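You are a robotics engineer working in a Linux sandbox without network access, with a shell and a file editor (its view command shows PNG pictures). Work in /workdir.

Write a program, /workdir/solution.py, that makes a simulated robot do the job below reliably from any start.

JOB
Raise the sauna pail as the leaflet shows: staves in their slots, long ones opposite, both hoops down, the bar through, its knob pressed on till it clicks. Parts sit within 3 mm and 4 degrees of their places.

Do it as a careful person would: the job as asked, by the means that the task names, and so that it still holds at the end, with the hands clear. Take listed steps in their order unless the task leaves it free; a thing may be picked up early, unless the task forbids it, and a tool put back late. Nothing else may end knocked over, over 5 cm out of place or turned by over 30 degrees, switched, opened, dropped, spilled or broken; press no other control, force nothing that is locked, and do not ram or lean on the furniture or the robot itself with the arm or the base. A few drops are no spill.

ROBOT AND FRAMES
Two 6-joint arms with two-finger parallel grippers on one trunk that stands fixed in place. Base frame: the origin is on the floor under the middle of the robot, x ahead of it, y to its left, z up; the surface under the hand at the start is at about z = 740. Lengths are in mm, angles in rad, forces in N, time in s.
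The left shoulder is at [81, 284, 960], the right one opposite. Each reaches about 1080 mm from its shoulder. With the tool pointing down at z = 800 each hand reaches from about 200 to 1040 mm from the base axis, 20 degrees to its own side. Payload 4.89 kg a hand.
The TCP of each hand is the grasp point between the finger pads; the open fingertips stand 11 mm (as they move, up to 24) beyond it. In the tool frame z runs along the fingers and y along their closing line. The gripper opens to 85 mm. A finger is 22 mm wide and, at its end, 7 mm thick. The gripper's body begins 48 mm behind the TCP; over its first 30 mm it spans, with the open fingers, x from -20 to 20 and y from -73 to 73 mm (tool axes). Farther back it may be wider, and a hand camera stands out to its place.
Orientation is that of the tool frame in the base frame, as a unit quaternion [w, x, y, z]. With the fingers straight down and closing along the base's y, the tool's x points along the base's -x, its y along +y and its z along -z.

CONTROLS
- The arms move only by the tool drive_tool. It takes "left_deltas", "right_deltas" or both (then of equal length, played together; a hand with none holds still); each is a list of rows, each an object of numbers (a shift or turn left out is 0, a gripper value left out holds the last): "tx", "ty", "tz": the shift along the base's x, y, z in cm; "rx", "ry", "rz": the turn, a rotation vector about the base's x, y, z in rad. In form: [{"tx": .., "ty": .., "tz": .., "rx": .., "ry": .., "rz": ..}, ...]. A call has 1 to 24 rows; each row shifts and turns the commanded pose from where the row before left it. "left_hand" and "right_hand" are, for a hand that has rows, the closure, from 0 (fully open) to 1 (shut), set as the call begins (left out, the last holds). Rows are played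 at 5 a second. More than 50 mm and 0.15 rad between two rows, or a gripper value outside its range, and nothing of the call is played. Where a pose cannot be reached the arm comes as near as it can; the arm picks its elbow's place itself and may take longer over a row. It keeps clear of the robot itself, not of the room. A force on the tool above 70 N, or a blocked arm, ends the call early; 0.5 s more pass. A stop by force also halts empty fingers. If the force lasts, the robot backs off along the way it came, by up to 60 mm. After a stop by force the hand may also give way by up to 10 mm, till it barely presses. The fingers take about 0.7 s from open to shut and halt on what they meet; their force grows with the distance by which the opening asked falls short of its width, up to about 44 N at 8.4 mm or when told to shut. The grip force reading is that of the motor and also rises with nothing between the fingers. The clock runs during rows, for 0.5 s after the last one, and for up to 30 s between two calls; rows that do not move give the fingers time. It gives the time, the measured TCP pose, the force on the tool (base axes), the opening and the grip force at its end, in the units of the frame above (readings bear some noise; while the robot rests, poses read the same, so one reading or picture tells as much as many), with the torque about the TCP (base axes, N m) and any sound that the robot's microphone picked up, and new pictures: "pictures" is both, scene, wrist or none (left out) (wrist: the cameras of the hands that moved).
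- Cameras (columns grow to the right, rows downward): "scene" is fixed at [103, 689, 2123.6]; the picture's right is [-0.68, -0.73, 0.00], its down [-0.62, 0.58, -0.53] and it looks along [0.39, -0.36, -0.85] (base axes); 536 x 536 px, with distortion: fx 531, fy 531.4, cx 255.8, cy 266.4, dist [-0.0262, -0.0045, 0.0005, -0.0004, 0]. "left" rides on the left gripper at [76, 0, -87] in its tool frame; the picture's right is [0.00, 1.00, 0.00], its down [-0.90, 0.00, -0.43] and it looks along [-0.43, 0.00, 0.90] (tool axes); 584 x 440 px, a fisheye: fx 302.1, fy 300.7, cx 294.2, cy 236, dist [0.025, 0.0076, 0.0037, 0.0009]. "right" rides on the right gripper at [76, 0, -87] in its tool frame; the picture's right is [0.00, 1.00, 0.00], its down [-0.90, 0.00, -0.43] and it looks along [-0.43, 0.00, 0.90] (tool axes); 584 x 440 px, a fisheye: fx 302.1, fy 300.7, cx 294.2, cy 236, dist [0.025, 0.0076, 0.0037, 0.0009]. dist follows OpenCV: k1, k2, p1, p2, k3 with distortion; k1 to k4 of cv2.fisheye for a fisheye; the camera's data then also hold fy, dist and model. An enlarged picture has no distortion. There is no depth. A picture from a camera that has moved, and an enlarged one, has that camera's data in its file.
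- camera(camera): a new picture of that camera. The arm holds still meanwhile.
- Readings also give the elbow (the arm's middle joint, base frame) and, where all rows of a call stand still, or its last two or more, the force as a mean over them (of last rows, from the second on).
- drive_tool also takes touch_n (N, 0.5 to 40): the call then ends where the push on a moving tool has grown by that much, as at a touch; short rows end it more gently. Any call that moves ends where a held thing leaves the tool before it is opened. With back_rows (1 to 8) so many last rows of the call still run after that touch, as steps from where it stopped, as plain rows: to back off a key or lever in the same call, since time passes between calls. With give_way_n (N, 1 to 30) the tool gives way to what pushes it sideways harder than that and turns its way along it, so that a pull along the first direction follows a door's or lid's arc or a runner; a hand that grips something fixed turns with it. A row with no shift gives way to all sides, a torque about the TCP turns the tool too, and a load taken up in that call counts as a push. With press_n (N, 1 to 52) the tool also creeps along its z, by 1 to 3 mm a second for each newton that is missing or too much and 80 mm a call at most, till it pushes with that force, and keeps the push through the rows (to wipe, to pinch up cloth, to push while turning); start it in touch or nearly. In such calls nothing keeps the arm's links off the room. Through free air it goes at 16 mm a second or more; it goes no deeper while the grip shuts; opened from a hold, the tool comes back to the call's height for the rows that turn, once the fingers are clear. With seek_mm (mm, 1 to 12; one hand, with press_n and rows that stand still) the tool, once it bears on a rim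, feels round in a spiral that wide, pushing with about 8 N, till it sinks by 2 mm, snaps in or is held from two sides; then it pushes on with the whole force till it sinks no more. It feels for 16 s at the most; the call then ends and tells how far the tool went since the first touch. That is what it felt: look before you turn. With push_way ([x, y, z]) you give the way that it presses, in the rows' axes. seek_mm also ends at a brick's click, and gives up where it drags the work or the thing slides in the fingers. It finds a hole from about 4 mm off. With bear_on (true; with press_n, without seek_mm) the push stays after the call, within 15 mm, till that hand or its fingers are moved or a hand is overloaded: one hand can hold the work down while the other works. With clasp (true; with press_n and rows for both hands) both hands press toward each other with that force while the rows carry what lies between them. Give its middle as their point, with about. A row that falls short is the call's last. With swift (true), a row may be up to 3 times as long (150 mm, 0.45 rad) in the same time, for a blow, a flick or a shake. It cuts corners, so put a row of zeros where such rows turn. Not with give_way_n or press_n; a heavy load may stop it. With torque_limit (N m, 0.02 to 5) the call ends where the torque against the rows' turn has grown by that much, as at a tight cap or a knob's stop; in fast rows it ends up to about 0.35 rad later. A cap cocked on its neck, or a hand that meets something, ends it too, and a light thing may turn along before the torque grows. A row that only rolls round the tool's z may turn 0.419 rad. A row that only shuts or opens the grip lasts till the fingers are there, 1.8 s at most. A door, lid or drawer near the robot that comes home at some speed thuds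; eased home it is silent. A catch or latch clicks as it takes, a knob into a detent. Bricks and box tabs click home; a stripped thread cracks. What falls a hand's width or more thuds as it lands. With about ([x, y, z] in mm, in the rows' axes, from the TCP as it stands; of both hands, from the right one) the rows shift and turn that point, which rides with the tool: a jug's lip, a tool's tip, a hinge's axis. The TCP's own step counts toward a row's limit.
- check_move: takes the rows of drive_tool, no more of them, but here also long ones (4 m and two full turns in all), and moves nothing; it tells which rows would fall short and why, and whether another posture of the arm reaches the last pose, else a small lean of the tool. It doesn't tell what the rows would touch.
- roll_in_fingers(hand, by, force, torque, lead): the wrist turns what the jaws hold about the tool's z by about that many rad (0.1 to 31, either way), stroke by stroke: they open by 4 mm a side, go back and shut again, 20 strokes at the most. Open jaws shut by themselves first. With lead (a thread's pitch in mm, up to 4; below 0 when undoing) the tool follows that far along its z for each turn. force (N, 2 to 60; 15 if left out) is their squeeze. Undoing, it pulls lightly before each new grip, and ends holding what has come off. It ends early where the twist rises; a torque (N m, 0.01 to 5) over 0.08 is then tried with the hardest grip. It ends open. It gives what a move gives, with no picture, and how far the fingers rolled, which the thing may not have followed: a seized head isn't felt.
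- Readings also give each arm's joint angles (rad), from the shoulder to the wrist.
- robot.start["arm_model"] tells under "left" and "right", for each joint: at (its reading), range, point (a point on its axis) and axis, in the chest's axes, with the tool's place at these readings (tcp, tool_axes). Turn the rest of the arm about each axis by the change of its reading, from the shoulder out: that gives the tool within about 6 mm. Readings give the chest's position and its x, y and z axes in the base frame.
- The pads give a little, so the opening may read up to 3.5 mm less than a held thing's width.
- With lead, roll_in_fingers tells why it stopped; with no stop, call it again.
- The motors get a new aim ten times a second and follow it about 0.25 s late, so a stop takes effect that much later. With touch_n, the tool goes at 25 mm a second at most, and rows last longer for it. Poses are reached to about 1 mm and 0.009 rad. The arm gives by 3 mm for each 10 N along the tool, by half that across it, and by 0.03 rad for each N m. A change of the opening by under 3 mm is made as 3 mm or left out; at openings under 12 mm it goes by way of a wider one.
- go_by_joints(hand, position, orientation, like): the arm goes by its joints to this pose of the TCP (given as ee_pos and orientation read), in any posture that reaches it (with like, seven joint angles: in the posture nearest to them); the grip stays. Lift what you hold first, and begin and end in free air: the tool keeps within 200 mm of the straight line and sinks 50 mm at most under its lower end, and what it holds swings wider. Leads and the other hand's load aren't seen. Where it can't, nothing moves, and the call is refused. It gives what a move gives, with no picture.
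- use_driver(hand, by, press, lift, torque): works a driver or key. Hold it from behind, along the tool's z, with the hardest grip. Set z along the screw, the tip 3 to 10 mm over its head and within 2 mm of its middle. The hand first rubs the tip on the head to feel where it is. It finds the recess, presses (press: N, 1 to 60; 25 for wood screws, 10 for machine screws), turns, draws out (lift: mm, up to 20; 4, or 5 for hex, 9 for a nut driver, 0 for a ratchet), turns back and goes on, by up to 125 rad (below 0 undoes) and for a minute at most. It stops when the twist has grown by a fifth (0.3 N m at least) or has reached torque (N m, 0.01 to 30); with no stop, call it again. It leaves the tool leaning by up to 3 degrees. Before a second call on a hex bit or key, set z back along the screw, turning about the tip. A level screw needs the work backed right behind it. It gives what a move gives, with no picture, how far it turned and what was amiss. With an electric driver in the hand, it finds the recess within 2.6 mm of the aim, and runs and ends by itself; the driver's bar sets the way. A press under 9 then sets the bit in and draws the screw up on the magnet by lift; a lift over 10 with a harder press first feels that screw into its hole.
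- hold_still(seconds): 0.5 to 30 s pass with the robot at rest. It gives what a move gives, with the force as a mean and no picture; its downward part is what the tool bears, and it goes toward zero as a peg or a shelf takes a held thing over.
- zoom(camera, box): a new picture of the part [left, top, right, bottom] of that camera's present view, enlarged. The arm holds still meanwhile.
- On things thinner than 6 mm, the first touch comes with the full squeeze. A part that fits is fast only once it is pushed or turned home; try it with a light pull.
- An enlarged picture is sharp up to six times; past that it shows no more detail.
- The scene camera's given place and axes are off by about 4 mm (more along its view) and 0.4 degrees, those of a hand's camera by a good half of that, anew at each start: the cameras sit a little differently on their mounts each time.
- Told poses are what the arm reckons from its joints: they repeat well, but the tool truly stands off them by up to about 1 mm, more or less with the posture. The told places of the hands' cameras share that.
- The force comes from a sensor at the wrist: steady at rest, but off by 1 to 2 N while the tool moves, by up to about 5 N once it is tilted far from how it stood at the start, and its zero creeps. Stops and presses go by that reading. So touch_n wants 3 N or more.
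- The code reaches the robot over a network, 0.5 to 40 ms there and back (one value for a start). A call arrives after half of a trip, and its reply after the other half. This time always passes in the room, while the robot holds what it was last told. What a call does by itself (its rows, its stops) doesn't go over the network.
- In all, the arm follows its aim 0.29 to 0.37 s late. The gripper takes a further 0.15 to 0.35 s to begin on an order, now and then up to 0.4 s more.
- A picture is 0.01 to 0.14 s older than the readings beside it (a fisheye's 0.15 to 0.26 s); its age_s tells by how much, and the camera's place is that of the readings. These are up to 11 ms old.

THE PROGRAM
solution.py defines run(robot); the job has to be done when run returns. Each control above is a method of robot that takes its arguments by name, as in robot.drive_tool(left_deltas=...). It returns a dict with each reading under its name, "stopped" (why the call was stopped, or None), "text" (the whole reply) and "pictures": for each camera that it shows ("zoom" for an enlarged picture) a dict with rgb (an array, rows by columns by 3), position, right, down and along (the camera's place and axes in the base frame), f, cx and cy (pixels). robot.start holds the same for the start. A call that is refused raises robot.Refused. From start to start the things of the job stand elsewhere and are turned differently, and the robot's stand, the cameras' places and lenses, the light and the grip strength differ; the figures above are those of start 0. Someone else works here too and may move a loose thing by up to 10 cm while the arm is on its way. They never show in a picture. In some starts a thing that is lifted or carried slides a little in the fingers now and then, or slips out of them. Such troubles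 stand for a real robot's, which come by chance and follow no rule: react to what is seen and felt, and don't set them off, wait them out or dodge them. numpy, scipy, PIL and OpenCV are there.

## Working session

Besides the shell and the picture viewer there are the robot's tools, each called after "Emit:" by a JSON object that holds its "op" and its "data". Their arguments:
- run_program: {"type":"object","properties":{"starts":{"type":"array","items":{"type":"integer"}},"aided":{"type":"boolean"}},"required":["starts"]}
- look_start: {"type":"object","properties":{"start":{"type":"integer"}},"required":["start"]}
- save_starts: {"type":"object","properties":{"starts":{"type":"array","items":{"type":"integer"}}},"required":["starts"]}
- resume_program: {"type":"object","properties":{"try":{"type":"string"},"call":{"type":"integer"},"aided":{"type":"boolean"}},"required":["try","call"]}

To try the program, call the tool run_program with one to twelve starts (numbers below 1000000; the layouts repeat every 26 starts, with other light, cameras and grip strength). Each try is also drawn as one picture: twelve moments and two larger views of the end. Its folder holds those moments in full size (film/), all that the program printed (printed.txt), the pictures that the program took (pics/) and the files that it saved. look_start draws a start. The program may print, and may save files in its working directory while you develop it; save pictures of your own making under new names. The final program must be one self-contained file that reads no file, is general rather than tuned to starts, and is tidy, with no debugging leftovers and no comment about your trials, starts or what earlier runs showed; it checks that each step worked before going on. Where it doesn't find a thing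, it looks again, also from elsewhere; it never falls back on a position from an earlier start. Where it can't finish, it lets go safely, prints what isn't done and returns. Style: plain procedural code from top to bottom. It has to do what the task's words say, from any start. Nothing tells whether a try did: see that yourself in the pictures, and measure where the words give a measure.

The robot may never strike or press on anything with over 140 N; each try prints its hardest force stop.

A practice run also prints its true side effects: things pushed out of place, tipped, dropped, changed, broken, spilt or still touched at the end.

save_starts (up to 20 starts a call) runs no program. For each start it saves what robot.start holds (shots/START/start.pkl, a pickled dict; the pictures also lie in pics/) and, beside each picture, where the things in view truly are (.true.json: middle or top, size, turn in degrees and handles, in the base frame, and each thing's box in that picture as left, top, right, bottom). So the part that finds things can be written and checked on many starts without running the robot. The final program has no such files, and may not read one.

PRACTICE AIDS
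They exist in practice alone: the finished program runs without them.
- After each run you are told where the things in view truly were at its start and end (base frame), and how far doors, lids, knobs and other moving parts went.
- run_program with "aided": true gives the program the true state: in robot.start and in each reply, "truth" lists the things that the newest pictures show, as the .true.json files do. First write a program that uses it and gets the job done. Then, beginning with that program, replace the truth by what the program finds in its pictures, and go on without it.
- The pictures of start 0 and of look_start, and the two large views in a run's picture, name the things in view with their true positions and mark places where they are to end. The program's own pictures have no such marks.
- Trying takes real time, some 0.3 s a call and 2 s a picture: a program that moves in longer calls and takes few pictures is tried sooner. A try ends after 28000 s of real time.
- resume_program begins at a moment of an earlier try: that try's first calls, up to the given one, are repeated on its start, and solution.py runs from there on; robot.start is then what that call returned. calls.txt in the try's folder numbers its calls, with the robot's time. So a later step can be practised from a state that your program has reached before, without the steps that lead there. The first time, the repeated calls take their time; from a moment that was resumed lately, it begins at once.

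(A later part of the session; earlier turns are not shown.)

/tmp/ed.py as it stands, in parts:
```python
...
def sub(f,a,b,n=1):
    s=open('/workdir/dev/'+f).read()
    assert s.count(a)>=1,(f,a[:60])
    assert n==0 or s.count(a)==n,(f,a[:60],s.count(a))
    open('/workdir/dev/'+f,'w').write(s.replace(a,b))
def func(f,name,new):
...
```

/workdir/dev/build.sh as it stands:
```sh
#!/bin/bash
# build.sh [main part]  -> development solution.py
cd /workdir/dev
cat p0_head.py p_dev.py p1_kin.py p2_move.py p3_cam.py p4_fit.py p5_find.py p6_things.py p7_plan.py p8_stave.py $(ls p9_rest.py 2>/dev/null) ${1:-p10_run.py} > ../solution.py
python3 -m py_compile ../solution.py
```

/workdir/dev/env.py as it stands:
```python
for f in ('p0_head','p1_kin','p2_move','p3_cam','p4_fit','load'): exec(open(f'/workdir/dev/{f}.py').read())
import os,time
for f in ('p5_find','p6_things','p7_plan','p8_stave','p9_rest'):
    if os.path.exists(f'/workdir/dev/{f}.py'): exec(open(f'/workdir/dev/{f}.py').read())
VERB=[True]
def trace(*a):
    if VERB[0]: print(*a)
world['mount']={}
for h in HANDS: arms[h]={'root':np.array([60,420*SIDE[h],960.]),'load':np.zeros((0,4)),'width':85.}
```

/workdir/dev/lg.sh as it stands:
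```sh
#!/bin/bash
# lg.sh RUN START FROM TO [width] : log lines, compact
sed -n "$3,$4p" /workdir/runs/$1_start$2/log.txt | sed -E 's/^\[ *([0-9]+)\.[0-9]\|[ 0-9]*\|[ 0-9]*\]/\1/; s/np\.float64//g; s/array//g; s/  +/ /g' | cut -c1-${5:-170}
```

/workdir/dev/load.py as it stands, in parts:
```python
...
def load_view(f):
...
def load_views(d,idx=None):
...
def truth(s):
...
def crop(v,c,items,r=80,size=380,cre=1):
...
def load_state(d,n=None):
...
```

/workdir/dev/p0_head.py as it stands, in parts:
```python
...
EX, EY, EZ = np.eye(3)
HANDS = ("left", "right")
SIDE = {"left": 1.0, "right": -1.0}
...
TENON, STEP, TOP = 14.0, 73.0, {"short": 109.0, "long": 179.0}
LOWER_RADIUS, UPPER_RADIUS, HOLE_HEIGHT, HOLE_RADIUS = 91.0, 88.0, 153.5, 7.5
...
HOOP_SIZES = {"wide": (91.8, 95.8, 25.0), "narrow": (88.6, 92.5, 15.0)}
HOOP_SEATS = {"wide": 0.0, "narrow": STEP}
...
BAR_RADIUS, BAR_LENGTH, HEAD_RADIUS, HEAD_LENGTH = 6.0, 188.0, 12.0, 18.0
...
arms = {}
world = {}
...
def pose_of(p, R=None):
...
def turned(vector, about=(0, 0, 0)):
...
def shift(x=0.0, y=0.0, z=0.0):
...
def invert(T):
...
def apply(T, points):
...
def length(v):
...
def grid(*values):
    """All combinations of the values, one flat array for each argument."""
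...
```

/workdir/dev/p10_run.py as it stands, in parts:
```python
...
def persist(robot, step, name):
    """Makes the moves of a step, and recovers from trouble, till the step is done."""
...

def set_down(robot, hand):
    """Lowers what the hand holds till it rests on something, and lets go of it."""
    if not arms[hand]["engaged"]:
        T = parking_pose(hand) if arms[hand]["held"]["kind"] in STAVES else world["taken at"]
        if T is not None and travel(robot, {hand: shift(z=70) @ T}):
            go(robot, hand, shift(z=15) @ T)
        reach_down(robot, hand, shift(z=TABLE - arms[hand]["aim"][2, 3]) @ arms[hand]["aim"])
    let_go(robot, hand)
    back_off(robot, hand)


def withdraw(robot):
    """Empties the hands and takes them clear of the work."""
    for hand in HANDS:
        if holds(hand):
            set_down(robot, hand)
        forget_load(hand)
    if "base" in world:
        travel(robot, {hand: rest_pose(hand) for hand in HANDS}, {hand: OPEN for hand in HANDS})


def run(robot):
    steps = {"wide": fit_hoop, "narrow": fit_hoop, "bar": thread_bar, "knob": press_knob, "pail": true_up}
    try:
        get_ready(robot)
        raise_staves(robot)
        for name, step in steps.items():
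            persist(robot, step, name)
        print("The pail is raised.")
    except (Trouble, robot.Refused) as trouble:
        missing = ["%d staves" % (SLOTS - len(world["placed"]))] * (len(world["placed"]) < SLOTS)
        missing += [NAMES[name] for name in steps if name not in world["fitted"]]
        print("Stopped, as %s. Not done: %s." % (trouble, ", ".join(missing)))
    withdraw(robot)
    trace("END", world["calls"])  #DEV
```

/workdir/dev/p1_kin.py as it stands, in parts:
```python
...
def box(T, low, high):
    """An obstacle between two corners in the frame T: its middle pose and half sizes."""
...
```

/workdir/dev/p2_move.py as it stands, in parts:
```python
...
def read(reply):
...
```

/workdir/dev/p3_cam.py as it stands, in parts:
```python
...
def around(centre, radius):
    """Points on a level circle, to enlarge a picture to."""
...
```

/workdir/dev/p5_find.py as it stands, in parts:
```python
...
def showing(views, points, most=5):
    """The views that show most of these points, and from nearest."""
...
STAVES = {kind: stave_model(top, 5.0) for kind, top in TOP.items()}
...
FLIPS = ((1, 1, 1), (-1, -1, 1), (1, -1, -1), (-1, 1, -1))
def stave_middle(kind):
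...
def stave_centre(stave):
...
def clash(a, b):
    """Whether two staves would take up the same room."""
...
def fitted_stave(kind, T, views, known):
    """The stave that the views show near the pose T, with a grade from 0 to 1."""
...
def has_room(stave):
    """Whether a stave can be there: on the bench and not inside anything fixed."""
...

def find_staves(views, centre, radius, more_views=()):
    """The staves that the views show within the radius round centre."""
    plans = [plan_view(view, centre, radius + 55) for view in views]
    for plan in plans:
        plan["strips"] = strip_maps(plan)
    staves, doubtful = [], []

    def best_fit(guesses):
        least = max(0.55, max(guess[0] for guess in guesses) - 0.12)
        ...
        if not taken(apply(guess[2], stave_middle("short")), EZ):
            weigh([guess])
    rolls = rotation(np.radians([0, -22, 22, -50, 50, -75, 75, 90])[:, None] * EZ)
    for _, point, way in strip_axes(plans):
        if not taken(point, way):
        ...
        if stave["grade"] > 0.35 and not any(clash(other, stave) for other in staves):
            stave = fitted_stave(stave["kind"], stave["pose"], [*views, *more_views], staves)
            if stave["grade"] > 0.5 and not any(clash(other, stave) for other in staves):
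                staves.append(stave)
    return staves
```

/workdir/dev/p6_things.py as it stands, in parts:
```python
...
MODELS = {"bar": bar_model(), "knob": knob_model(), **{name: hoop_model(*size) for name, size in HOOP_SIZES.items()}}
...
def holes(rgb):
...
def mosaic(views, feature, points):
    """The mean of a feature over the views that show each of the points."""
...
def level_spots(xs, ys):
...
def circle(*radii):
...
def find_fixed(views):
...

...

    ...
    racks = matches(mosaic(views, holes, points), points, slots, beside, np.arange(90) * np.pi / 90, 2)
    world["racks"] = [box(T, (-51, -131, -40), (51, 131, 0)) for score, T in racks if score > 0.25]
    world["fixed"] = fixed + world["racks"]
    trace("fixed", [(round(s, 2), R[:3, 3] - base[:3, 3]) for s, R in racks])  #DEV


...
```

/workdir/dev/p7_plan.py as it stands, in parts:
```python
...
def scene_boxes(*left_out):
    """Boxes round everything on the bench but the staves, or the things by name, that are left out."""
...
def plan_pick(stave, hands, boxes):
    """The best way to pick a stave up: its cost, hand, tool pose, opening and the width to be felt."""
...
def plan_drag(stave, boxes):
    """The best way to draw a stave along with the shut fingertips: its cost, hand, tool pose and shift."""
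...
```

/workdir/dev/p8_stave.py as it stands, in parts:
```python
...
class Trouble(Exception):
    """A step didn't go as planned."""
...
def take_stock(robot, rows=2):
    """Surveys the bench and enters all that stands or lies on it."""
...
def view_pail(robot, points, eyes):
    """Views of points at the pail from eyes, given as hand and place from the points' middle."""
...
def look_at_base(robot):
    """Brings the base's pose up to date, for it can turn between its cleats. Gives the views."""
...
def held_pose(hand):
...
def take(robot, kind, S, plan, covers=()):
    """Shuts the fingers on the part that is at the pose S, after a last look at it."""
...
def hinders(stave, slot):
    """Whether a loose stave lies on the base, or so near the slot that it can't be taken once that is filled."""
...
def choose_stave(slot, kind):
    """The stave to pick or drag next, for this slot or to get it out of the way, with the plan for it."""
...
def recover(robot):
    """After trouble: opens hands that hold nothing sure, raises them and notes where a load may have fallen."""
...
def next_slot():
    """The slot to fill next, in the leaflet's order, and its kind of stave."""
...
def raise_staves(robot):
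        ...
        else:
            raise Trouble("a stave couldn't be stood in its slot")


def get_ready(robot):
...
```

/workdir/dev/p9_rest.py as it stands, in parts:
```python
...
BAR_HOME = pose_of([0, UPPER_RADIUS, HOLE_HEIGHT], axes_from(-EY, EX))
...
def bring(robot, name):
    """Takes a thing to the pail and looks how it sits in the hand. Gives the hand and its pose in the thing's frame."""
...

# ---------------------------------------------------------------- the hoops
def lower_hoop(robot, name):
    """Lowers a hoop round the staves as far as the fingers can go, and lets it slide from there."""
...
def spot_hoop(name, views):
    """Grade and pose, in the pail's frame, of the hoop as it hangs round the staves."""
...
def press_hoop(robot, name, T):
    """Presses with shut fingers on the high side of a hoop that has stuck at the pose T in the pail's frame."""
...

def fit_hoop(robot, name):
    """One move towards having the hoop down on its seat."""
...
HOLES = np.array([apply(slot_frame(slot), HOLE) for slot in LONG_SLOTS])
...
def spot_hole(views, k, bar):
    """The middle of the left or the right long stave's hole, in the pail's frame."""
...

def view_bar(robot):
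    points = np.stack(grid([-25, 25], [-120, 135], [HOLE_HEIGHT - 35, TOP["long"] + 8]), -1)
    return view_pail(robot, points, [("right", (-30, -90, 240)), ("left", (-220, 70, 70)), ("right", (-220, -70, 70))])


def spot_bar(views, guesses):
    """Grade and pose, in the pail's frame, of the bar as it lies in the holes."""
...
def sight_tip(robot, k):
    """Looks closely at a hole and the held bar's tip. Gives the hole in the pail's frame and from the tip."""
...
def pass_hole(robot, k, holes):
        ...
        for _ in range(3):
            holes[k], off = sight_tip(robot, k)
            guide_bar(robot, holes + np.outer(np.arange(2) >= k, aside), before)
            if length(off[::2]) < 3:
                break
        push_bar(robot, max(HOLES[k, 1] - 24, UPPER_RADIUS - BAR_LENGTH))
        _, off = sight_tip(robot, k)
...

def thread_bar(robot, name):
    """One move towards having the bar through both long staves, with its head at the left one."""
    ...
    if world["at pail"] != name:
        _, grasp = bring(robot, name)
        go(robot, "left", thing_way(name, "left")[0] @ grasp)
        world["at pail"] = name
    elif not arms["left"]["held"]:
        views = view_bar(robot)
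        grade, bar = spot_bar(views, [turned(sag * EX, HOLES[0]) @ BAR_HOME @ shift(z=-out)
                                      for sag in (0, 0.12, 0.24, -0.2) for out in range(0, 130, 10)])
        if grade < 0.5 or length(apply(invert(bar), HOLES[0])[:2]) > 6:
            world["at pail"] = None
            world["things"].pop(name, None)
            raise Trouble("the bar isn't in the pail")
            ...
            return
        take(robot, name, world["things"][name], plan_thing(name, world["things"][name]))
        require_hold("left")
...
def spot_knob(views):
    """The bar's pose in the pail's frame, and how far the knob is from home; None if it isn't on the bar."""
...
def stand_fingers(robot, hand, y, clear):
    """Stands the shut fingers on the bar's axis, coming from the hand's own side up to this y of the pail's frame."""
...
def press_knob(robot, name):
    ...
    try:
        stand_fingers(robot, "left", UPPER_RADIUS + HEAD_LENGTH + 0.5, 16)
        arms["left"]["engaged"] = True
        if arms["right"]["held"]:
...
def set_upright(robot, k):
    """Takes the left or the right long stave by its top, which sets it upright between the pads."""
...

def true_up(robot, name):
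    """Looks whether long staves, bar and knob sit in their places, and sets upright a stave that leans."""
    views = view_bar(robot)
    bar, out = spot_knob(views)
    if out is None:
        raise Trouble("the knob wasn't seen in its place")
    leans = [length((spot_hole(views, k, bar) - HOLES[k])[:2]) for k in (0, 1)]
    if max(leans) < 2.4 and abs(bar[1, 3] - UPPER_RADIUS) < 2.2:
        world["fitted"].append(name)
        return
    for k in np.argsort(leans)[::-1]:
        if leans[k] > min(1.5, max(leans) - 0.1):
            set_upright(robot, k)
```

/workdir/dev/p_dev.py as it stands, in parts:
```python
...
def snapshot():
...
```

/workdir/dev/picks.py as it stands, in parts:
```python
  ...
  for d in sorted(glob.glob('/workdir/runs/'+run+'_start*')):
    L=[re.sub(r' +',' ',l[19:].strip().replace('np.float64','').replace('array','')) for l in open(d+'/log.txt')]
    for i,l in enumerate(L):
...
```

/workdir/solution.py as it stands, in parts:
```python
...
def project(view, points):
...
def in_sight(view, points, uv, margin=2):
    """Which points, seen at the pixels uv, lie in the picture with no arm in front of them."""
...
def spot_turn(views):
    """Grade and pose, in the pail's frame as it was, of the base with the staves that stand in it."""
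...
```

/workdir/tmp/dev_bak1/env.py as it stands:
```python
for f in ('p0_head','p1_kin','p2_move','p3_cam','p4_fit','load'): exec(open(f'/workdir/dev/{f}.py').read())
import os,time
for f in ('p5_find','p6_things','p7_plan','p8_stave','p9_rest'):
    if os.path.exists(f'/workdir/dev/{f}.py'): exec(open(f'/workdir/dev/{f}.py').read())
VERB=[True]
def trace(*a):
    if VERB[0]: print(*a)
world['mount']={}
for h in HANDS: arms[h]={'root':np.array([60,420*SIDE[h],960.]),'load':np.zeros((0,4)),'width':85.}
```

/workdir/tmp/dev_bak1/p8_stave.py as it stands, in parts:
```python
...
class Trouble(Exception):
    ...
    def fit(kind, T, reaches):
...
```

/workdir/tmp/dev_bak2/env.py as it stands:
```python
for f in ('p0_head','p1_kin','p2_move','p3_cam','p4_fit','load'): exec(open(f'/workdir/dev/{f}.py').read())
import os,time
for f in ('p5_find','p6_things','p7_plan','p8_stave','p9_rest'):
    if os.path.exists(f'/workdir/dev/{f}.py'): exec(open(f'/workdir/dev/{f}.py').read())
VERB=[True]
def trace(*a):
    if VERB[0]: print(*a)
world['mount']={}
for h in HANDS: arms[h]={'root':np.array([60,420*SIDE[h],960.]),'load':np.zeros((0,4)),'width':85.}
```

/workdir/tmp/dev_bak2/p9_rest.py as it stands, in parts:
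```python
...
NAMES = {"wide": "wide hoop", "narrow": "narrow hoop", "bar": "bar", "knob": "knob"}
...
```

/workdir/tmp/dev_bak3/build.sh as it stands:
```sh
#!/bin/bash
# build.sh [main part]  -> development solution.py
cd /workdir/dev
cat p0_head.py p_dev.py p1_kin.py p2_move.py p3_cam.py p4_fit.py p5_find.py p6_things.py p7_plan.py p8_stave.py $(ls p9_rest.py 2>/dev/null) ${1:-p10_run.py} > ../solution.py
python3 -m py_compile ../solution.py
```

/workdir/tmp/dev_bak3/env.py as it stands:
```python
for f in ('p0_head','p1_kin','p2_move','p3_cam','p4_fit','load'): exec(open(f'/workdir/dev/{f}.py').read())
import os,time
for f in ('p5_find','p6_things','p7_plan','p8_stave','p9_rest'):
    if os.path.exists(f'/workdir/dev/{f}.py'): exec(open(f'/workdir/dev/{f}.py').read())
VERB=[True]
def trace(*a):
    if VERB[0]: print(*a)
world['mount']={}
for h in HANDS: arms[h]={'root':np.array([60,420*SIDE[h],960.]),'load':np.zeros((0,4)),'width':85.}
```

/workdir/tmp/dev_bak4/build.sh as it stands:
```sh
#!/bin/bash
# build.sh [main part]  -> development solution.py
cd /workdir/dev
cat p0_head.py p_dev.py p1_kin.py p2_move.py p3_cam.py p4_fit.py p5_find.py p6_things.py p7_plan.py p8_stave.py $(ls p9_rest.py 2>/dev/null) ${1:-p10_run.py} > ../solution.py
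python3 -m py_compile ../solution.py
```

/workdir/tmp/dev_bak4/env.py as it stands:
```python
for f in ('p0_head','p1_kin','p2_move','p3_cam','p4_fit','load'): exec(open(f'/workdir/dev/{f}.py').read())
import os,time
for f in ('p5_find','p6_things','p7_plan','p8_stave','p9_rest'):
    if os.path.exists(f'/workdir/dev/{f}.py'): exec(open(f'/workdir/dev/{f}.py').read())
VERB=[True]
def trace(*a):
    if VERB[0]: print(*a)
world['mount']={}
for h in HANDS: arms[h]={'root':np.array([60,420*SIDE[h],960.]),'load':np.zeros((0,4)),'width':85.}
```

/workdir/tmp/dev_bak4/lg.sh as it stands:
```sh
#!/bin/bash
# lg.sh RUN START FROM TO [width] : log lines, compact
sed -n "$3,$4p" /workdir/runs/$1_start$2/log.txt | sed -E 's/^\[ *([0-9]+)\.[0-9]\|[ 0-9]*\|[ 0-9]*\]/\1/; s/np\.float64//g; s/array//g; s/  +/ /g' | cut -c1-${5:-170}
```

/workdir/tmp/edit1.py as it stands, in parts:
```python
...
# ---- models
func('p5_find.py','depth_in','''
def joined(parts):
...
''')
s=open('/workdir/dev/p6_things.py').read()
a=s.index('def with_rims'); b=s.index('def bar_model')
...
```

```bash
cd /workdir; cat > tmp/edit3.py <<'E'
import sys; sys.path.insert(0,'/workdir/dev')
from ed import sub, func
sub('p6_things.py','''    world["racks"] = [box(T, (-51, -131, -40), (51, 131, 0)) for score, T in racks if score > 0.25]
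''','''    world["racks"], top, pitches = [], level_spots(np.arange(-42, 43, 7), np.arange(-122, 123, 7)), np.arange(-2, 3)
    for places in (T @ shift(y=66 * pitches) for score, T in racks if score > 0.25):
        bare = mosaic(views, bench_top, apply(places, top)).mean(1) + 0.01 * np.abs(pitches)
        world["racks"].append(box(places[bare.argmin()], (-51, -131, -40), (51, 131, 0)))
''')
sub('p6_things.py','''trace("fixed", [(round(s, 2), R[:3, 3] - base[:3, 3]) for s, R in racks])''','''trace("fixed", [round(s, 2) for s, R in racks], [R[:3, 3] - base[:3, 3] for R, _ in world["racks"]])''')
sub('p5_find.py','''            stave = fitted_stave(stave["kind"], stave["pose"], [*views, *more_views], staves)
            if stave["grade"] > 0.5''','''            guesses = [(stave["kind"], stave["pose"])] + [("long", T) for T in as_long(stave) if has_room({"kind": "long", "pose": T})]
            stave = max((fitted_stave(kind, T, [*views, *more_views], staves) for kind, T in guesses), key=lambda fit: fit["grade"])
            if stave["grade"] > 0.5''')
sub('p5_find.py','''def find_staves(''','''def as_long(stave):
    """Poses of a long stave of which only as much shows as of this short one."""
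    middle = pose_of(stave_middle("short"))
    return [stave["pose"] @ middle @ np.diag(signs + (1,)) @ invert(middle) @ shift(z=z)
            for signs in FLIPS[::3] for z in (0, TOP["short"] - TOP["long"]) if stave["kind"] == "short"]


def find_staves(''')
E
python3 tmp/edit3.py
cat > dev/t_survey.py <<'E'
exec(open('/workdir/dev/env.py').read())
VERB[0]=False
for a in sys.argv[1:]:
    d='/workdir/runs/'+a; s=int(a.split('start')[1]); t0=time.time()
    f=sorted(glob.glob(d+'/state_*.pkl'))[0]; load_state(d,int(f[-8:-4])); world.update(easel=[],bumps=[],fixed=[],things={},staves=[])
    V=load_views(d,range(13,37)); b=world['base'][:3,3]; P=[]
    for k,(x,y) in enumerate(((-90, -160), (190, -160), (190, 160), (-90, 160))):
        for j,h in enumerate(HANDS): P.append((b+[x,320*SIDE[h]+y,-10],215,V[6*k+j:6*k+6:2]))
    survey=lambda r,rows:P
    world['fitted']=list(MODELS)
    take_stock(None)
    tr=truth(s); ok=lambda x,t: length(stave_centre(x)-t['centre'])<12 and (x['kind']=='long')==(t['size'][2]>150)
    print(s,[R[:2,3]-b[:2] for R,_ in world['racks']],'miss',[(t['centre'],t['size'][2]) for t in tr if not any(ok(x,t) for x in world['staves'])],
      'extra',[(x['kind'],stave_centre(x).round(),round(x['grade'],2)) for x in world['staves'] if not any(ok(x,t) for t in tr)],round(time.time()-t0),flush=True)
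E
(python3 dev/t_survey.py 018_start{32,37,30,33,26} > tmp/o1 2>&1 &  python3 dev/t_survey.py 018_start{27,29,31,34,36} > tmp/o2 2>&1; wait); cat tmp/o1 tmp/o2 | sed 's/array//g; s/np.float64//g'
```

```text
32 [([ 76., 290.]), ([  74., -290.])] miss [([916.0, 158.0, 747.0], 193.0), ([846.0, -266.0, 747.0], 123.0)] extra [('short', ([929., 189., 751.]), (0.66))] 39
37 [([  74., -290.]), ([ 76., 290.])] miss [] extra [] 37
30 [([  74., -290.]), ([ 74., 290.])] miss [([776.0, -85.0, 747.0], 123.0)] extra [] 37
33 [([  74., -290.]), ([ 74., 290.])] miss [([879.0, -64.0, 747.0], 123.0)] extra [] 38
26 [([ 74., 290.]), ([  74., -290.])] miss [] extra [] 38
27 [([ 74., 292.]), ([  74., -290.])] miss [] extra [] 39
29 [([  74., -290.]), ([ 74., 290.])] miss [] extra [] 37
31 [([  74., -290.]), ([ 74., 290.])] miss [] extra [] 38
34 [([  74., -290.]), ([ 76., 292.])] miss [] extra [] 38
36 [([  74., -290.]), ([ 76., 290.])] miss [] extra [] 37
```

```bash
cd /workdir; cat > tmp/t.py <<'E'
exec(open('/workdir/dev/env.py').read())
d='/workdir/runs/018_start32'
f=sorted(glob.glob(d+'/state_*.pkl'))[0]; load_state(d,int(f[-8:-4])); world.update(easel=[],bumps=[])
V=load_views(d,range(13,37))
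s=min(world['staves'],key=lambda s:length(stave_centre(s)-[929,189,751])); rest=[o for o in world['staves'] if o is not s]
print(s['pose'])
ims=[]
for T in as_long(s):
    r=fitted_stave('long',T,V,rest); print(has_room({'kind':'long','pose':T}),stave_centre(r),r['grade'],has_room(r),[clash(o,r) for o in rest].count(True))
r=fitted_stave('long',as_long(s)[0],V,rest); c=stave_centre(r)
for v in showing(V,c[None]+np.array([[60,60,0],[-60,-60,0]]),4): ims.append(crop(v,c,[(STAVES['long'],r['pose'],(255,255,0))],r=115,size=360,cre=0))
cv2.imwrite('tmp/a.png',np.hstack(ims))
E
python3 tmp/t.py
```

```text
[[  0.14   0.92  -0.36 946.36]
 [ -0.01  -0.37  -0.93 233.43]
 [ -0.99   0.13  -0.04 752.89]
 [  0.     0.     0.     1.  ]]
True [916.32 157.06 749.47] 0.6324423685368036 True 0
True [940.1  221.07 754.32] 0.030452557214310415 True 0
True [940.51 219.25 750.33] 0.0 True 0
True [915.51 157.42 751.32] 0.4922397311994583 True 0
```

View /workdir/tmp/a.png

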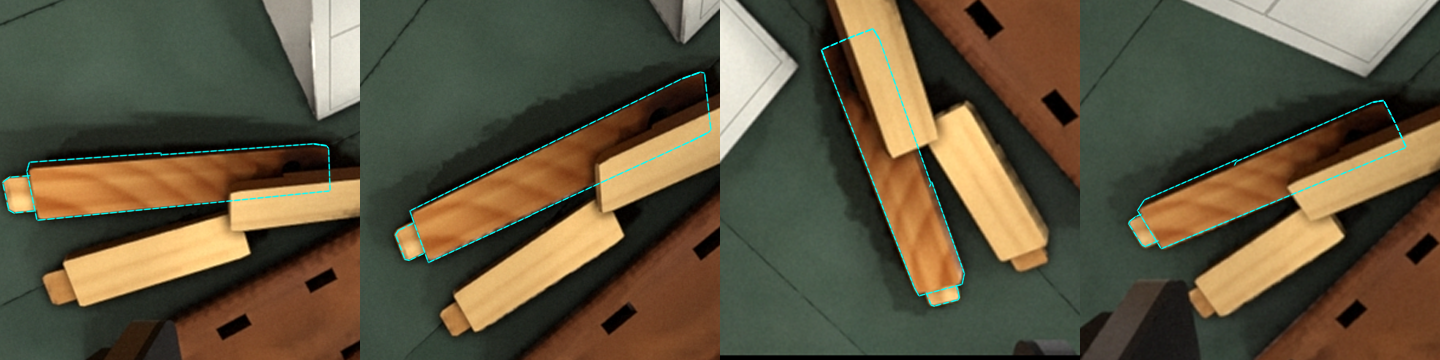

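```bash
cd /workdir; cat > tmp/edit4.py <<'E'
import sys; sys.path.insert(0,'/workdir/dev')
from ed import sub, func
sub('p5_find.py','''            stave = max((fitted_stave(kind, T, [*views, *more_views], staves) for kind, T in guesses), key=lambda fit: fit["grade"])
''','''            stave = max((fitted_stave(kind, T, [*views, *more_views], staves) for kind, T in guesses),
                        key=lambda fit: fit["grade"] + 0.07 * (fit["kind"] == "long"))
''')
F='p9_rest.py'
sub(F,'''            holes[k], off = sight_tip(robot, k)
''','''            holes[k], off = sight_tip(robot, k)
            if k == 1:
                bar = invert(world["bases"]["left"]) @ held_pose("left")
                holes[0] = apply(bar, apply(invert(bar), HOLES[0]) * EZ)
''')
func(F,'fit_hoop','''
def view_hoops(robot):
    points = np.vstack([around(z * EZ, 108) for z in (-8, TOP["long"])])
    return view_pail(robot, points, [(hand, (x, y * SIDE[hand], 150)) for x, y in ((-220, 130), (60, 250)) for hand in HANDS])


def hoop_is_down(name, T):
    return apply(T, circle(HOOP_SIZES[name][0]))[:, 2].max() < HOOP_SEATS[name] + 2.5


def fit_hoop(robot, name):
    """One move towards having the hoop down on its seat."""
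    if world["at pail"] != name or any(arms[hand]["held"] for hand in HANDS):
        lower_hoop(robot, name)
    grade, T = spot_hoop(name, view_hoops(robot))
    if grade < 0.45:
        world["at pail"] = None
        raise Trouble("the %s isn't round the staves" % NAMES[name])
    if hoop_is_down(name, T):
        world["things"][name] = world["base"] @ T
        world["fitted"].append(name)
    else:
        press_hoop(robot, name, T)
''')
sub(F,'''def view_bar(robot):
    points = np.stack(grid([-25, 25], [-120, 135], [HOLE_HEIGHT - 35, TOP["long"] + 8]), -1)
    return view_pail(robot, points, [("right", (-30, -90, 240)), ("left", (-220, 70, 70)), ("right", (-220, -70, 70))])
''','''def view_bar(robot):
    """Views of the bar's place, by the left hand alone while the right one holds something."""
    points = np.stack(grid([-25, 25], [-120, 135], [HOLE_HEIGHT - 35, TOP["long"] + 8]), -1)
    hand = "left" if arms["right"]["held"] else "right"
    return view_pail(robot, points, [(hand, (-30, 90 * SIDE[hand], 240)), ("left", (-220, 70, 70)), (hand, (-220, -70, 70))])
''')
sub(F,'''def thread_bar(''','''def bar_is_through(robot):
    """Looks whether the bar lies through both holes, and enters it where it lies in the first."""
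    views = view_bar(robot)
    grade, bar = spot_bar(views, [turned(sag * EX, HOLES[0]) @ BAR_HOME @ shift(z=-out)
                                  for sag in (0, 0.12, 0.24, -0.2) for out in range(0, 130, 10)])
    if grade < 0.5 or length(apply(invert(bar), HOLES[0])[:2]) > 6:
        world["things"].pop("bar", None)
        return False
    world["bar"], world["things"]["bar"] = bar, world["bases"]["left"] @ bar
    off = spot_hole(views, 1, bar) - apply(bar, BAR_LENGTH * EZ)
    return off[1] > 0 and length(off[::2]) < 4.5


def thread_bar(''')
s=open('/workdir/dev/'+F).read()
a=s.index('''        views = view_bar(robot)
        grade, bar = spot_bar(views, [turned(sag * EX, HOLES[0]) @ BAR_HOME @ shift(z=-out)
                                      for sag'''); b=s.index('''        take(robot, name, world["things"][name]''')
s=s[:a]+'''        if bar_is_through(robot):
            world["fitted"].append(name)
            return
        if name not in world["things"]:
            world["at pail"] = None
            raise Trouble("the bar isn't in the pail")
'''+s[b:]
open('/workdir/dev/'+F,'w').write(s)
sub(F,'''    else:
        _, grasp = bring(robot, name)
        snapshot()  #DEV
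''','''    else:
        _, grasp = bring(robot, name)
        snapshot()  #DEV
        if not bar_is_through(robot):
            world["things"][name] = world["taken at"] @ arms["right"]["held"]["grip"]
            set_down(robot, "right")
            world["fitted"].remove("bar")
            world["at pail"] = "bar"
            raise Trouble("the bar has left its holes")
''')
sub(F,'''        stand_fingers(robot, "left", UPPER_RADIUS + HEAD_LENGTH + 0.5, 16)
''','''        stand_fingers(robot, "left", UPPER_RADIUS + HEAD_LENGTH + 0.5, 16 + max(0, world["bar"][1, 3] - UPPER_RADIUS))
''')
func(F,'true_up','''
def true_up(robot, name):
    """Looks whether hoops, long staves, bar and knob sit in their places, and sets right what doesn't."""
    views = view_hoops(robot)
    for hoop in HOOP_SIZES:
        grade, T = spot_hoop(hoop, views)
        if grade > 0.45 and not hoop_is_down(hoop, T):
            press_hoop(robot, hoop, T)
            return
    views = view_bar(robot)
    bar, out = spot_knob(views)
    if out is None:
        raise Trouble("the knob wasn't seen in its place")
    leans = [length((spot_hole(views, k, bar) - HOLES[k])[:2]) for k in (0, 1)]
    if max(leans) < 2.4 and abs(bar[1, 3] - UPPER_RADIUS) < 2.2:
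        world["fitted"].append(name)
        return
    for k in np.argsort(leans)[::-1]:
        if leans[k] > min(1.5, max(leans) - 0.1):
            set_upright(robot, k)
''')
s=open('/workdir/dev/p10_run.py').read()
a=s.index('def set_down'); b=s.index('def withdraw')
sd=s[a:b]; s=s[:a]+s[b:]
open('/workdir/dev/p10_run.py','w').write(s)
sub(F,'''# ---------------------------------------------------------------- the hoops''', sd+'''# ---------------------------------------------------------------- the hoops''')
func('p10_run.py','persist','''
def finish_pail(robot):
    """Makes the moves of the first step that isn't done, and recovers from trouble, till all are done."""
    troubles = {name: 0 for name in STEPS}
    for _ in range(80):
        name = next((name for name in STEPS if name not in world["fitted"]), None)
        if name is None:
            return
        trace("===", name, "calls", world["calls"])  #DEV
        snapshot()  #DEV
        world["troubles"] = troubles[name]
        try:
            if world["base in doubt"] and not any(arms[hand]["engaged"] for hand in HANDS):
                look_at_base(robot)
            STEPS[name](robot, name)
        except Trouble as trouble:
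            trace("TROUBLE", trouble)  #DEV
            world["troubles"] = troubles[name] = troubles[name] + 1
            if troubles[name] > 8:
                raise
            recover(robot)
        if name in world["fitted"]:
            world.update({"bumps": [], "base in doubt": name == "narrow"})
    raise Trouble("the %s didn't come to sit in its place" % NAMES[name])
''')
sub('p10_run.py','''the job
def finish''','''the job
STEPS = {"wide": fit_hoop, "narrow": fit_hoop, "bar": thread_bar, "knob": press_knob, "pail": true_up}


def finish''')
sub('p10_run.py','''    steps = {"wide": fit_hoop, "narrow": fit_hoop, "bar": thread_bar, "knob": press_knob, "pail": true_up}
''','')
sub('p10_run.py','''        for name, step in steps.items():
            persist(robot, step, name)
''','''        finish_pail(robot)
''')
sub('p10_run.py','for name in steps if','for name in STEPS if')
sub('p8_stave.py','''            raise Trouble("a stave couldn't be stood in its slot")
''','''            raise Trouble("a stave couldn't be stood in its slot")
    world.update(staves=[], bumps=[], doubts=[])
''')
E
python3 tmp/edit4.py; dev/build.sh && sed -n 1,60p dev/p10_run.py | head -0
(python3 dev/t_survey.py 018_start{32,37,30,33,26} > tmp/o1 2>&1 &  python3 dev/t_survey.py 018_start{27,29,31,34,36} > tmp/o2 2>&1; wait); cat tmp/o1 tmp/o2 | sed 's/array//g; s/np.float64//g' | sed -E 's/\[\(\[.*\]\)\] miss/miss/'; dev/lg.sh 018 26 1 9999 | grep -A32 "=== bar" | tail -22 | cut -c1-150
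```

```text
32 miss [([846.0, -266.0, 747.0], 123.0)] extra [] 38
37 miss [] extra [] 36
30 miss [([776.0, -85.0, 747.0], 123.0)] extra [] 36
33 miss [([879.0, -64.0, 747.0], 123.0)] extra [] 38
26 miss [] extra [] 37
27 miss [] extra [] 38
29 miss [] extra [] 37
31 miss [] extra [] 38
34 miss [] extra [] 38
36 miss [] extra [] 38
1201 guide 96.5 [ 0.11 -1.75 1.15 -2.82 -3.08 1.12] [ 0.1 -0.5 -0.9]
1202 guide 96.5 [ 0.31 -0.02 -0.04 1.37 0.46 -0.05] [ 0.2 -0.4 -0.7]
1203 guide 96.5 [ 0.18 -0.02 0.19 -0.08 0.56 0.19] [ 0.1 -0.4 -0.6]
1206 tip views 247 0.75 [-1.86 14.23 2.52] moved in hand [-0.03 -0. -0.24 -0.9 0.01 2.87]
1206 ear 0 0.83 [-0.62 -0.94 0.18]
1206 guide 96.5 [-0.39 0.21 0.22 2.32 1.19 0.2 ] [ 0.1 -0.4 -0.6]
1207 guide 96.5 [-0.53 0.01 0.36 -0.22 -0.43 0.36] [ 0.1 -0.5 -0.7]
1210 push 38.4 left 0.0 [ 0.3 -0.1 -0.6]
1214 tip views 249 0.7 [ 0.27 -25.26 -0.61] moved in hand [ 0.41 -1.03 0.21 0.41 -1.03 -0.51]
1214 ear 0 0.87 [-0.51 -1.44 0.22]
1214 guide 12.235626051264546 [-0.44 -0.51 44.99 -0.86 -0.88 44.99] [ 0.1 -0.1 -0.7]
1216 guide 12.235626051264546 [-0.16 -0.1 0.1 -0.58 -0.48 0.09] [ 0.2 -0.2 -0.6]
1216 guide -32.764373948735454 [-0.26 -0.19 45.1 -0.68 -0.57 45.09] [ 0.2 -0.2 -0.6]
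1219 guide -32.764373948735454 [-0.32 0.16 0.24 -0.18 1.24 0.24] [ 0.4 -0.5 -0.6]
1220 guide -32.764373948735454 [ 0.58 -0.1 0.04 0.69 -0.86 0.04] [ 0.2 -0.5 -0.4]
1221 guide -32.764373948735454 [ 0.68 -0.1 -0.06 0.79 -0.86 -0.06] [ 0.1 -0.2 -0.5]
1222 guide -68.5 [-0.21 0.5 35.75 0.18 1.61 35.74] [ 0.1 -0.6 -0.6]
1224 guide -68.5 [-0.28 0.08 -0.7 -0.44 -0.72 -0.7 ] [ 0.1 -0.1 -0.8]
1225 guide -68.5 [-0.48 -0.52 0.4 -0.63 -1.33 0.4 ] [ 0.2 -0.4 -0.9]
1226 guide -68.5 [ 0.49 0.25 -0.27 0.07 1.07 -0.27] [ 0.1 -0.1 -0.9]
1231 tip views 251 0.71 [-1.71 14.63 -0.37] moved in hand [-0.61 0.9 0.06 -0.69 0.9 -0.16]
1231 ear 1 0.86 [-0.95 -0.68 -0.3 ]
```

```bash
cd /workdir; dev/build.sh && wc -l solution.py; python3 -m pyflakes solution.py 2>&1 | head
cat > tmp/t.py <<'E'
exec(open('/workdir/dev/env.py').read())
for s,picks in ((33,(None,)),(27,(None,)),(34,(688,))):
  for n in picks:
    d=f'/workdir/runs/018_start{s}'
    nv=load_state(d,n); world.update(easel=[],bumps=[])
    fs=sorted(glob.glob(d+'/views_*.pkl'))
    if s==27:
        load_state(d,[int(f[-8:-4]) for f in sorted(glob.glob(d+'/state_*.pkl'))][16]); V=load_views(d,range(250,275))
    elif s==33: V=[load_view(f) for f in fs[-12:]]
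    else: V=load_views(d,range(195,229))
    for v in V: v['told']=invert(world['bases'][v['camera']])@v['told']
    P=np.vstack([around(z*EZ,95) for z in (0,100)])
    V=sorted(V,key=lambda v:-in_sight(v,P,project(v,P)).mean())[:3]
    print(s,list(world['placed']),[(v['n'],round(in_sight(v,P,project(v,P)).mean(),2)) for v in V]); t0=time.time()
    spot_turn(V); print(time.time()-t0)
E
python3 tmp/t.py
```

```text
2769 solution.py
python3.13: No module named pyflakes
33 [4, 12, 3] [(99, np.float64(0.31)), (97, np.float64(0.25)), (93, np.float64(0.19))]
base views 99 0.53 [0.8  1.01 0.47] deg 6.94 [0.3  0.29 0.31 0.34 0.35 0.35 0.28 0.3  0.53 0.48 0.32]
0.2132856845855713
27 [4, 12, 3, 2, 1, 13, 14, 15, 0, 5, 6, 7, 11, 10, 9, 8] [(256, np.float64(1.0)), (258, np.float64(1.0)), (259, np.float64(1.0))]
base views 256 0.56 [ 0.01  0.19 -0.65] deg -0.36 [0.39 0.38 0.4  0.41 0.54 0.56 0.46 0.39 0.4  0.39 0.39]
1.4975159168243408
34 [4, 12, 3, 13, 2, 1, 14, 15, 0, 5, 6, 7, 11, 10, 9] [(227, np.float64(0.94)), (196, np.float64(0.62)), (198, np.float64(0.5))]
base views 227 0.57 [-0.34  0.51 -0.33] deg -0.08 [0.4  0.39 0.4  0.41 0.48 0.57 0.53 0.41 0.4  0.38 0.4 ]
1.309457540512085
```

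```bash
cd /workdir; cat > dev/e9.py <<'E'


class Enough(Exception):
    pass


full_run = run
def run(robot):
    import glob, json
    cfg = json.load(open("/workdir/dev/e9.json"))
    for f in sorted(glob.glob("/workdir/runs/%s/state_*.pkl" % cfg.get("dir", "*")))[::-1]:
        w, a, _ = pickle.load(open(f, "rb"))
        if abs(w["clock"] - robot.start["clock"]) < 1 and length(a["left"]["pose"][:3, 3] - robot.start["left_ee_pos"]) < 2: break
    else:
        print("no state"); return
    world.update(w); arms.update(a)
    if "easel" not in world:
        world["easel"] = [b for b in world["fixed"] if abs(b[1][1] - 216) < 1]; world["fixed"] = [b for b in world["fixed"] if abs(b[1][1] - 216) > 1]
    for k, v in {"bumps": [], "dragged": [], "base in doubt": False}.items(): world.setdefault(k, v)
    read(robot.start)
    exec(cfg.get("code", ""), globals(), {"robot": robot})
    old = next_slot
    def limited():
        if len(world["placed"]) >= len(w0) + cfg.get("slots", 99): raise Enough()
        return old()
    w0 = dict(world["placed"]); globals()["next_slot"] = limited
    globals()["get_ready"] = lambda robot: None
    try:
        if cfg.get("slots", 99): full_run(robot)
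    except Enough:
        print("enough")
E
cat > dev/build.sh <<'E'
#!/bin/bash
# build.sh [extra part]  -> development solution.py
cd /workdir/dev
cat p0_head.py p_dev.py p1_kin.py p2_move.py p3_cam.py p4_fit.py p5_find.py p6_things.py p7_plan.py p8_stave.py p9_rest.py p10_run.py $1 > ../solution.py
python3 -m py_compile ../solution.py
E
echo '{"dir":"018_start37","slots":1}' > dev/e9.json; dev/build.sh e9.py; ls runs/018_start37/state_* | tr '\n' ' ' | sed 's/runs.018_start37.state_//g'; grep -n "=== slot" runs/018_start37/log.txt | cut -c1-80
cat > tmp/t.py <<'E'
exec(open('/workdir/dev/env.py').read())
d='/workdir/runs/018_start37'
load_state(d,253)
world["easel"] = [b for b in world["fixed"] if abs(b[1][1] - 216) < 1]; world["fixed"] = [b for b in world["fixed"] if abs(b[1][1] - 216) > 1]
world.update(bumps=[],dragged=[],troubles=0,searches=0,fresh=[])
slot,kind=next_slot(); print(slot,kind); t0=time.time()
s,p=choose_stave(slot,kind); print(stave_centre(s),s['pose'][:3,2],{k:v for k,v in p.items() if k!='tool'},p['tool'][:3,2:].T,time.time()-t0)
for s in world['staves']:
    t0=time.time(); a=plan_pick(s,{h:0 for h in HANDS},scene_boxes(s)); t1=time.time(); b=plan_drag(s,scene_boxes(s)); print(stave_centre(s).round(),hinders(s,slot),round(a['cost'],1),round(b['cost'],1),b.get('way'),round(t1-t0,1),round(time.time()-t1,1))
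E
python3 tmp/t.py
```

```text
0062.pkl 0101.pkl 0137.pkl 0176.pkl 0215.pkl 0253.pkl 0470.pkl 0471.pkl 35:[  72.2| 302|  52] === slot 4 long calls 62
50:[ 151.2| 377|  56] === slot 12 long calls 101
62:[ 203.3| 442|  58] === slot 3 short calls 137
76:[ 257.0| 497|  61] === slot 2 short calls 176
90:[ 312.8| 555|  65] === slot 1 short calls 215
104:[ 362.4| 608|  68] === slot 13 short calls 253
13 short
[ 839.18 -192.15  748.06] [ 1.   -0.01 -0.  ] {'cost': np.float64(2.4972111604103624), 'hand': 'right', 'way': array([21.21, 21.21,  0.  ])} [[   0.      0.     -1.  ]
 [ 840.73 -192.16  780.29]] 0.25763440132141113
[ 680. -502.  747.] False 0.9 -1.7 [30.  0.  0.] 0.0 0.1
[707. 484. 747.] False 0.5 -1.7 [21.21 21.21  0.  ] 0.0 0.0
[758. 397. 747.] False 0.7 -1.7 [30.  0.  0.] 0.0 0.1
[ 891. -517.  747.] False 0.6 -1.5 [30.  0.  0.] 0.0 0.1
[972. 392. 748.] False 0.7 -0.9 [30.  0.  0.] 0.0 0.1
[933. 231. 748.] False 0.7 -1.4 [ 7.76 28.98  0.  ] 0.0 0.1
[ 839. -192.  748.] True inf 2.5 [21.21 21.21  0.  ] 0.1 0.1
[ 937. -221.  748.] False 2.0 -1.3 [ 7.76 28.98  0.  ] 0.0 0.1
[1039. -270.  747.] False inf -0.2 [30.  0.  0.] 0.1 0.1
[1003. -286.  748.] False inf -0.4 [ -7.76 -28.98   0.  ] 0.1 0.1
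```

Emit:
{"op": "resume_program", "data": {"try": "018_start37", "call": 253}}

```text
start 37: the program ran to its end; ended at 477 s after 64 calls; force stops 0; side effects: none; picture: runs/019_start37/film.png
truly, at the start (base frame, mm): long stave middle [1019.0, -498.0, 747.0], turned 47.0 degrees; short stave middle [679.0, -502.0, 747.0], turned -3.0 degrees; short stave middle [891.0, -517.0, 747.0], turned -91.0 degrees; short stave middle [686.0, -288.0, 756.0], turned -177.0 degrees; short stave middle [1003.0, -287.0, 747.0], turned -138.0 degrees; short stave middle [604.0, -515.0, 747.0], turned -172.0 degrees; short stave middle [1038.0, -271.0, 747.0], turned -138.0 degrees; short stave middle [936.0, -222.0, 747.0], turned 161.0 degrees; long stave middle [838.0, 332.0, 769.0], turned 9.0 degrees; short stave middle [706.0, 483.0, 747.0], turned 77.0 degrees; short stave middle [970.0, 392.0, 747.0], turned -87.0 degrees; short stave middle [838.0, -193.0, 747.0], turned -91.0 degrees; short stave middle [643.0, 380.0, 747.0], turned 98.0 degrees; short stave middle [932.0, 232.0, 747.0], turned 10.0 degrees; short stave middle [757.0, 396.0, 747.0], turned -9.0 degrees; short stave middle [892.0, 89.0, 747.0], turned 103.0 degrees
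truly, at the end (base frame, mm): long stave middle [760.0, -134.0, 845.0], turned -90.0 degrees; short stave middle [679.0, -502.0, 747.0], turned -3.0 degrees; short stave middle [891.0, -517.0, 747.0], turned -91.0 degrees; short stave middle [792.0, 27.0, 810.0], turned 69.0 degrees; short stave middle [1003.0, -287.0, 747.0], turned -138.0 degrees; short stave middle [838.0, -18.0, 810.0], turned 22.0 degrees; short stave middle [1038.0, -271.0, 747.0], turned -138.0 degrees; short stave middle [936.0, -222.0, 747.0], turned 161.0 degrees; long stave middle [760.0, 34.0, 845.0], turned 89.0 degrees; short stave middle [706.0, 483.0, 747.0], turned 77.0 degrees; short stave middle [970.0, 392.0, 747.0], turned -87.0 degrees; short stave middle [792.0, -128.0, 810.0], turned -68.0 degrees; short stave middle [819.0, 9.0, 810.0], turned 45.0 degrees; short stave middle [932.0, 232.0, 747.0], turned 10.0 degrees; short stave middle [757.0, 396.0, 747.0], turned -9.0 degrees; short stave middle [892.0, 89.0, 747.0], turned 103.0 degrees
enough
```

```bash
cd /workdir; dev/lg.sh 019 37 1 99 200
```

```text
362 === slot 13 short calls 253
373 look right [ 839.18 -192.15] views 1 left 10 [('s', 839.0, -193.0, 747.0, 0.8), ('s', 937.0, -221.0, 748.0, 0.85)]
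373 drag right [ 840.12 -192.59 778.49] [ 0. 0. -1.] [21.21 21.21 0. ] 2.5
383 touched right left 6.5 [-1.6 0.4 1.9]
385 dragged [ 860.6 -172.5 778.2] [-3.9 -1.5 8.3]
394 look right [ 838.57 -192.59] views 4 left 10 [('s', 859.0, -172.0, 748.0, 0.81), ('s', 937.0, -221.0, 748.0, 0.76), ('s', 1003.0, -286.0, 747.0, 0.74), ('s', 1038.0, -272.0, 751.0, 0.63)]
394 pick right short [ 859.26 -172.32 747.54] 5.8 ((38.0), ([-12., 0.]), (3.5)) 46.0
403 check view 7 0.85 [-0.6 -0.6 0.3]
407 touched right left 2.6 [-0.7 0.5 1.1]
409 shut 34.0 [-1.1 0.9 0.2]
412 meet right [770.97 179.96 914.28] [-0.02 0.68 -0.74] [ 0.29 -0.53 -0.8 ] grasp [ 0. 0. -3.] [0. 0. 1.] 14.0
421 held right left views 8 short 0.87 [0.89 1.68 0.27] [ 1.12 -0.53 -2.11] w 34.0 [0.9 0.56 0.62 0.49]
426 taken 14.1 [ 0.6 1.5 -0.6] [-0.7 0.1 0.4]
429 meet left [ 690.97 -280.04 974.28] [ 0.21 -0.97 -0.1 ] [-0.16 0.99 -0.02] grasp [ -1.5 1.69 105. ] [ 0. -0.14 -0.99] 11.0
437 held left right views 10 short 0.88 [ 0.01 -0.06 -0.48] [-0.14 -0.57 0.5 ] w 14.1 [1.15 0.57 0.61 0.48]
442 taken 10.4 [-0.6 0.1 -0.4] [ 1.3 1.5 -0.8]
458 held right right views 12 short 0.7 [-0.71 -0.1 1.38] [ 0.33 0.58 -0. ] w 10.4 [1.24 0.53 0.45 0.42]
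466 trim [-0.63 -0.39 0. ] [-0.3 1. 0. ]
467 trim [-0.63 -0.19 0. ] [-0.5 1. 0. ]
468 trim [0.07 0.71 0. ] [-0.4 1.4 0.2]
471 touched right left 4.5 [-1.5 1.4 1.4]
471 seat 13 (0.0, 0.0) lag [-0.95 0.1 0. ] at [-0.64 -0.06 0.47] force [-1.87 -0.85 1.4 ] 10.4
476 stands 13 views 14 0.75 [0.1 0.13 0.26]
```

```bash
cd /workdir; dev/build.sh
```

```text
(no output)
```

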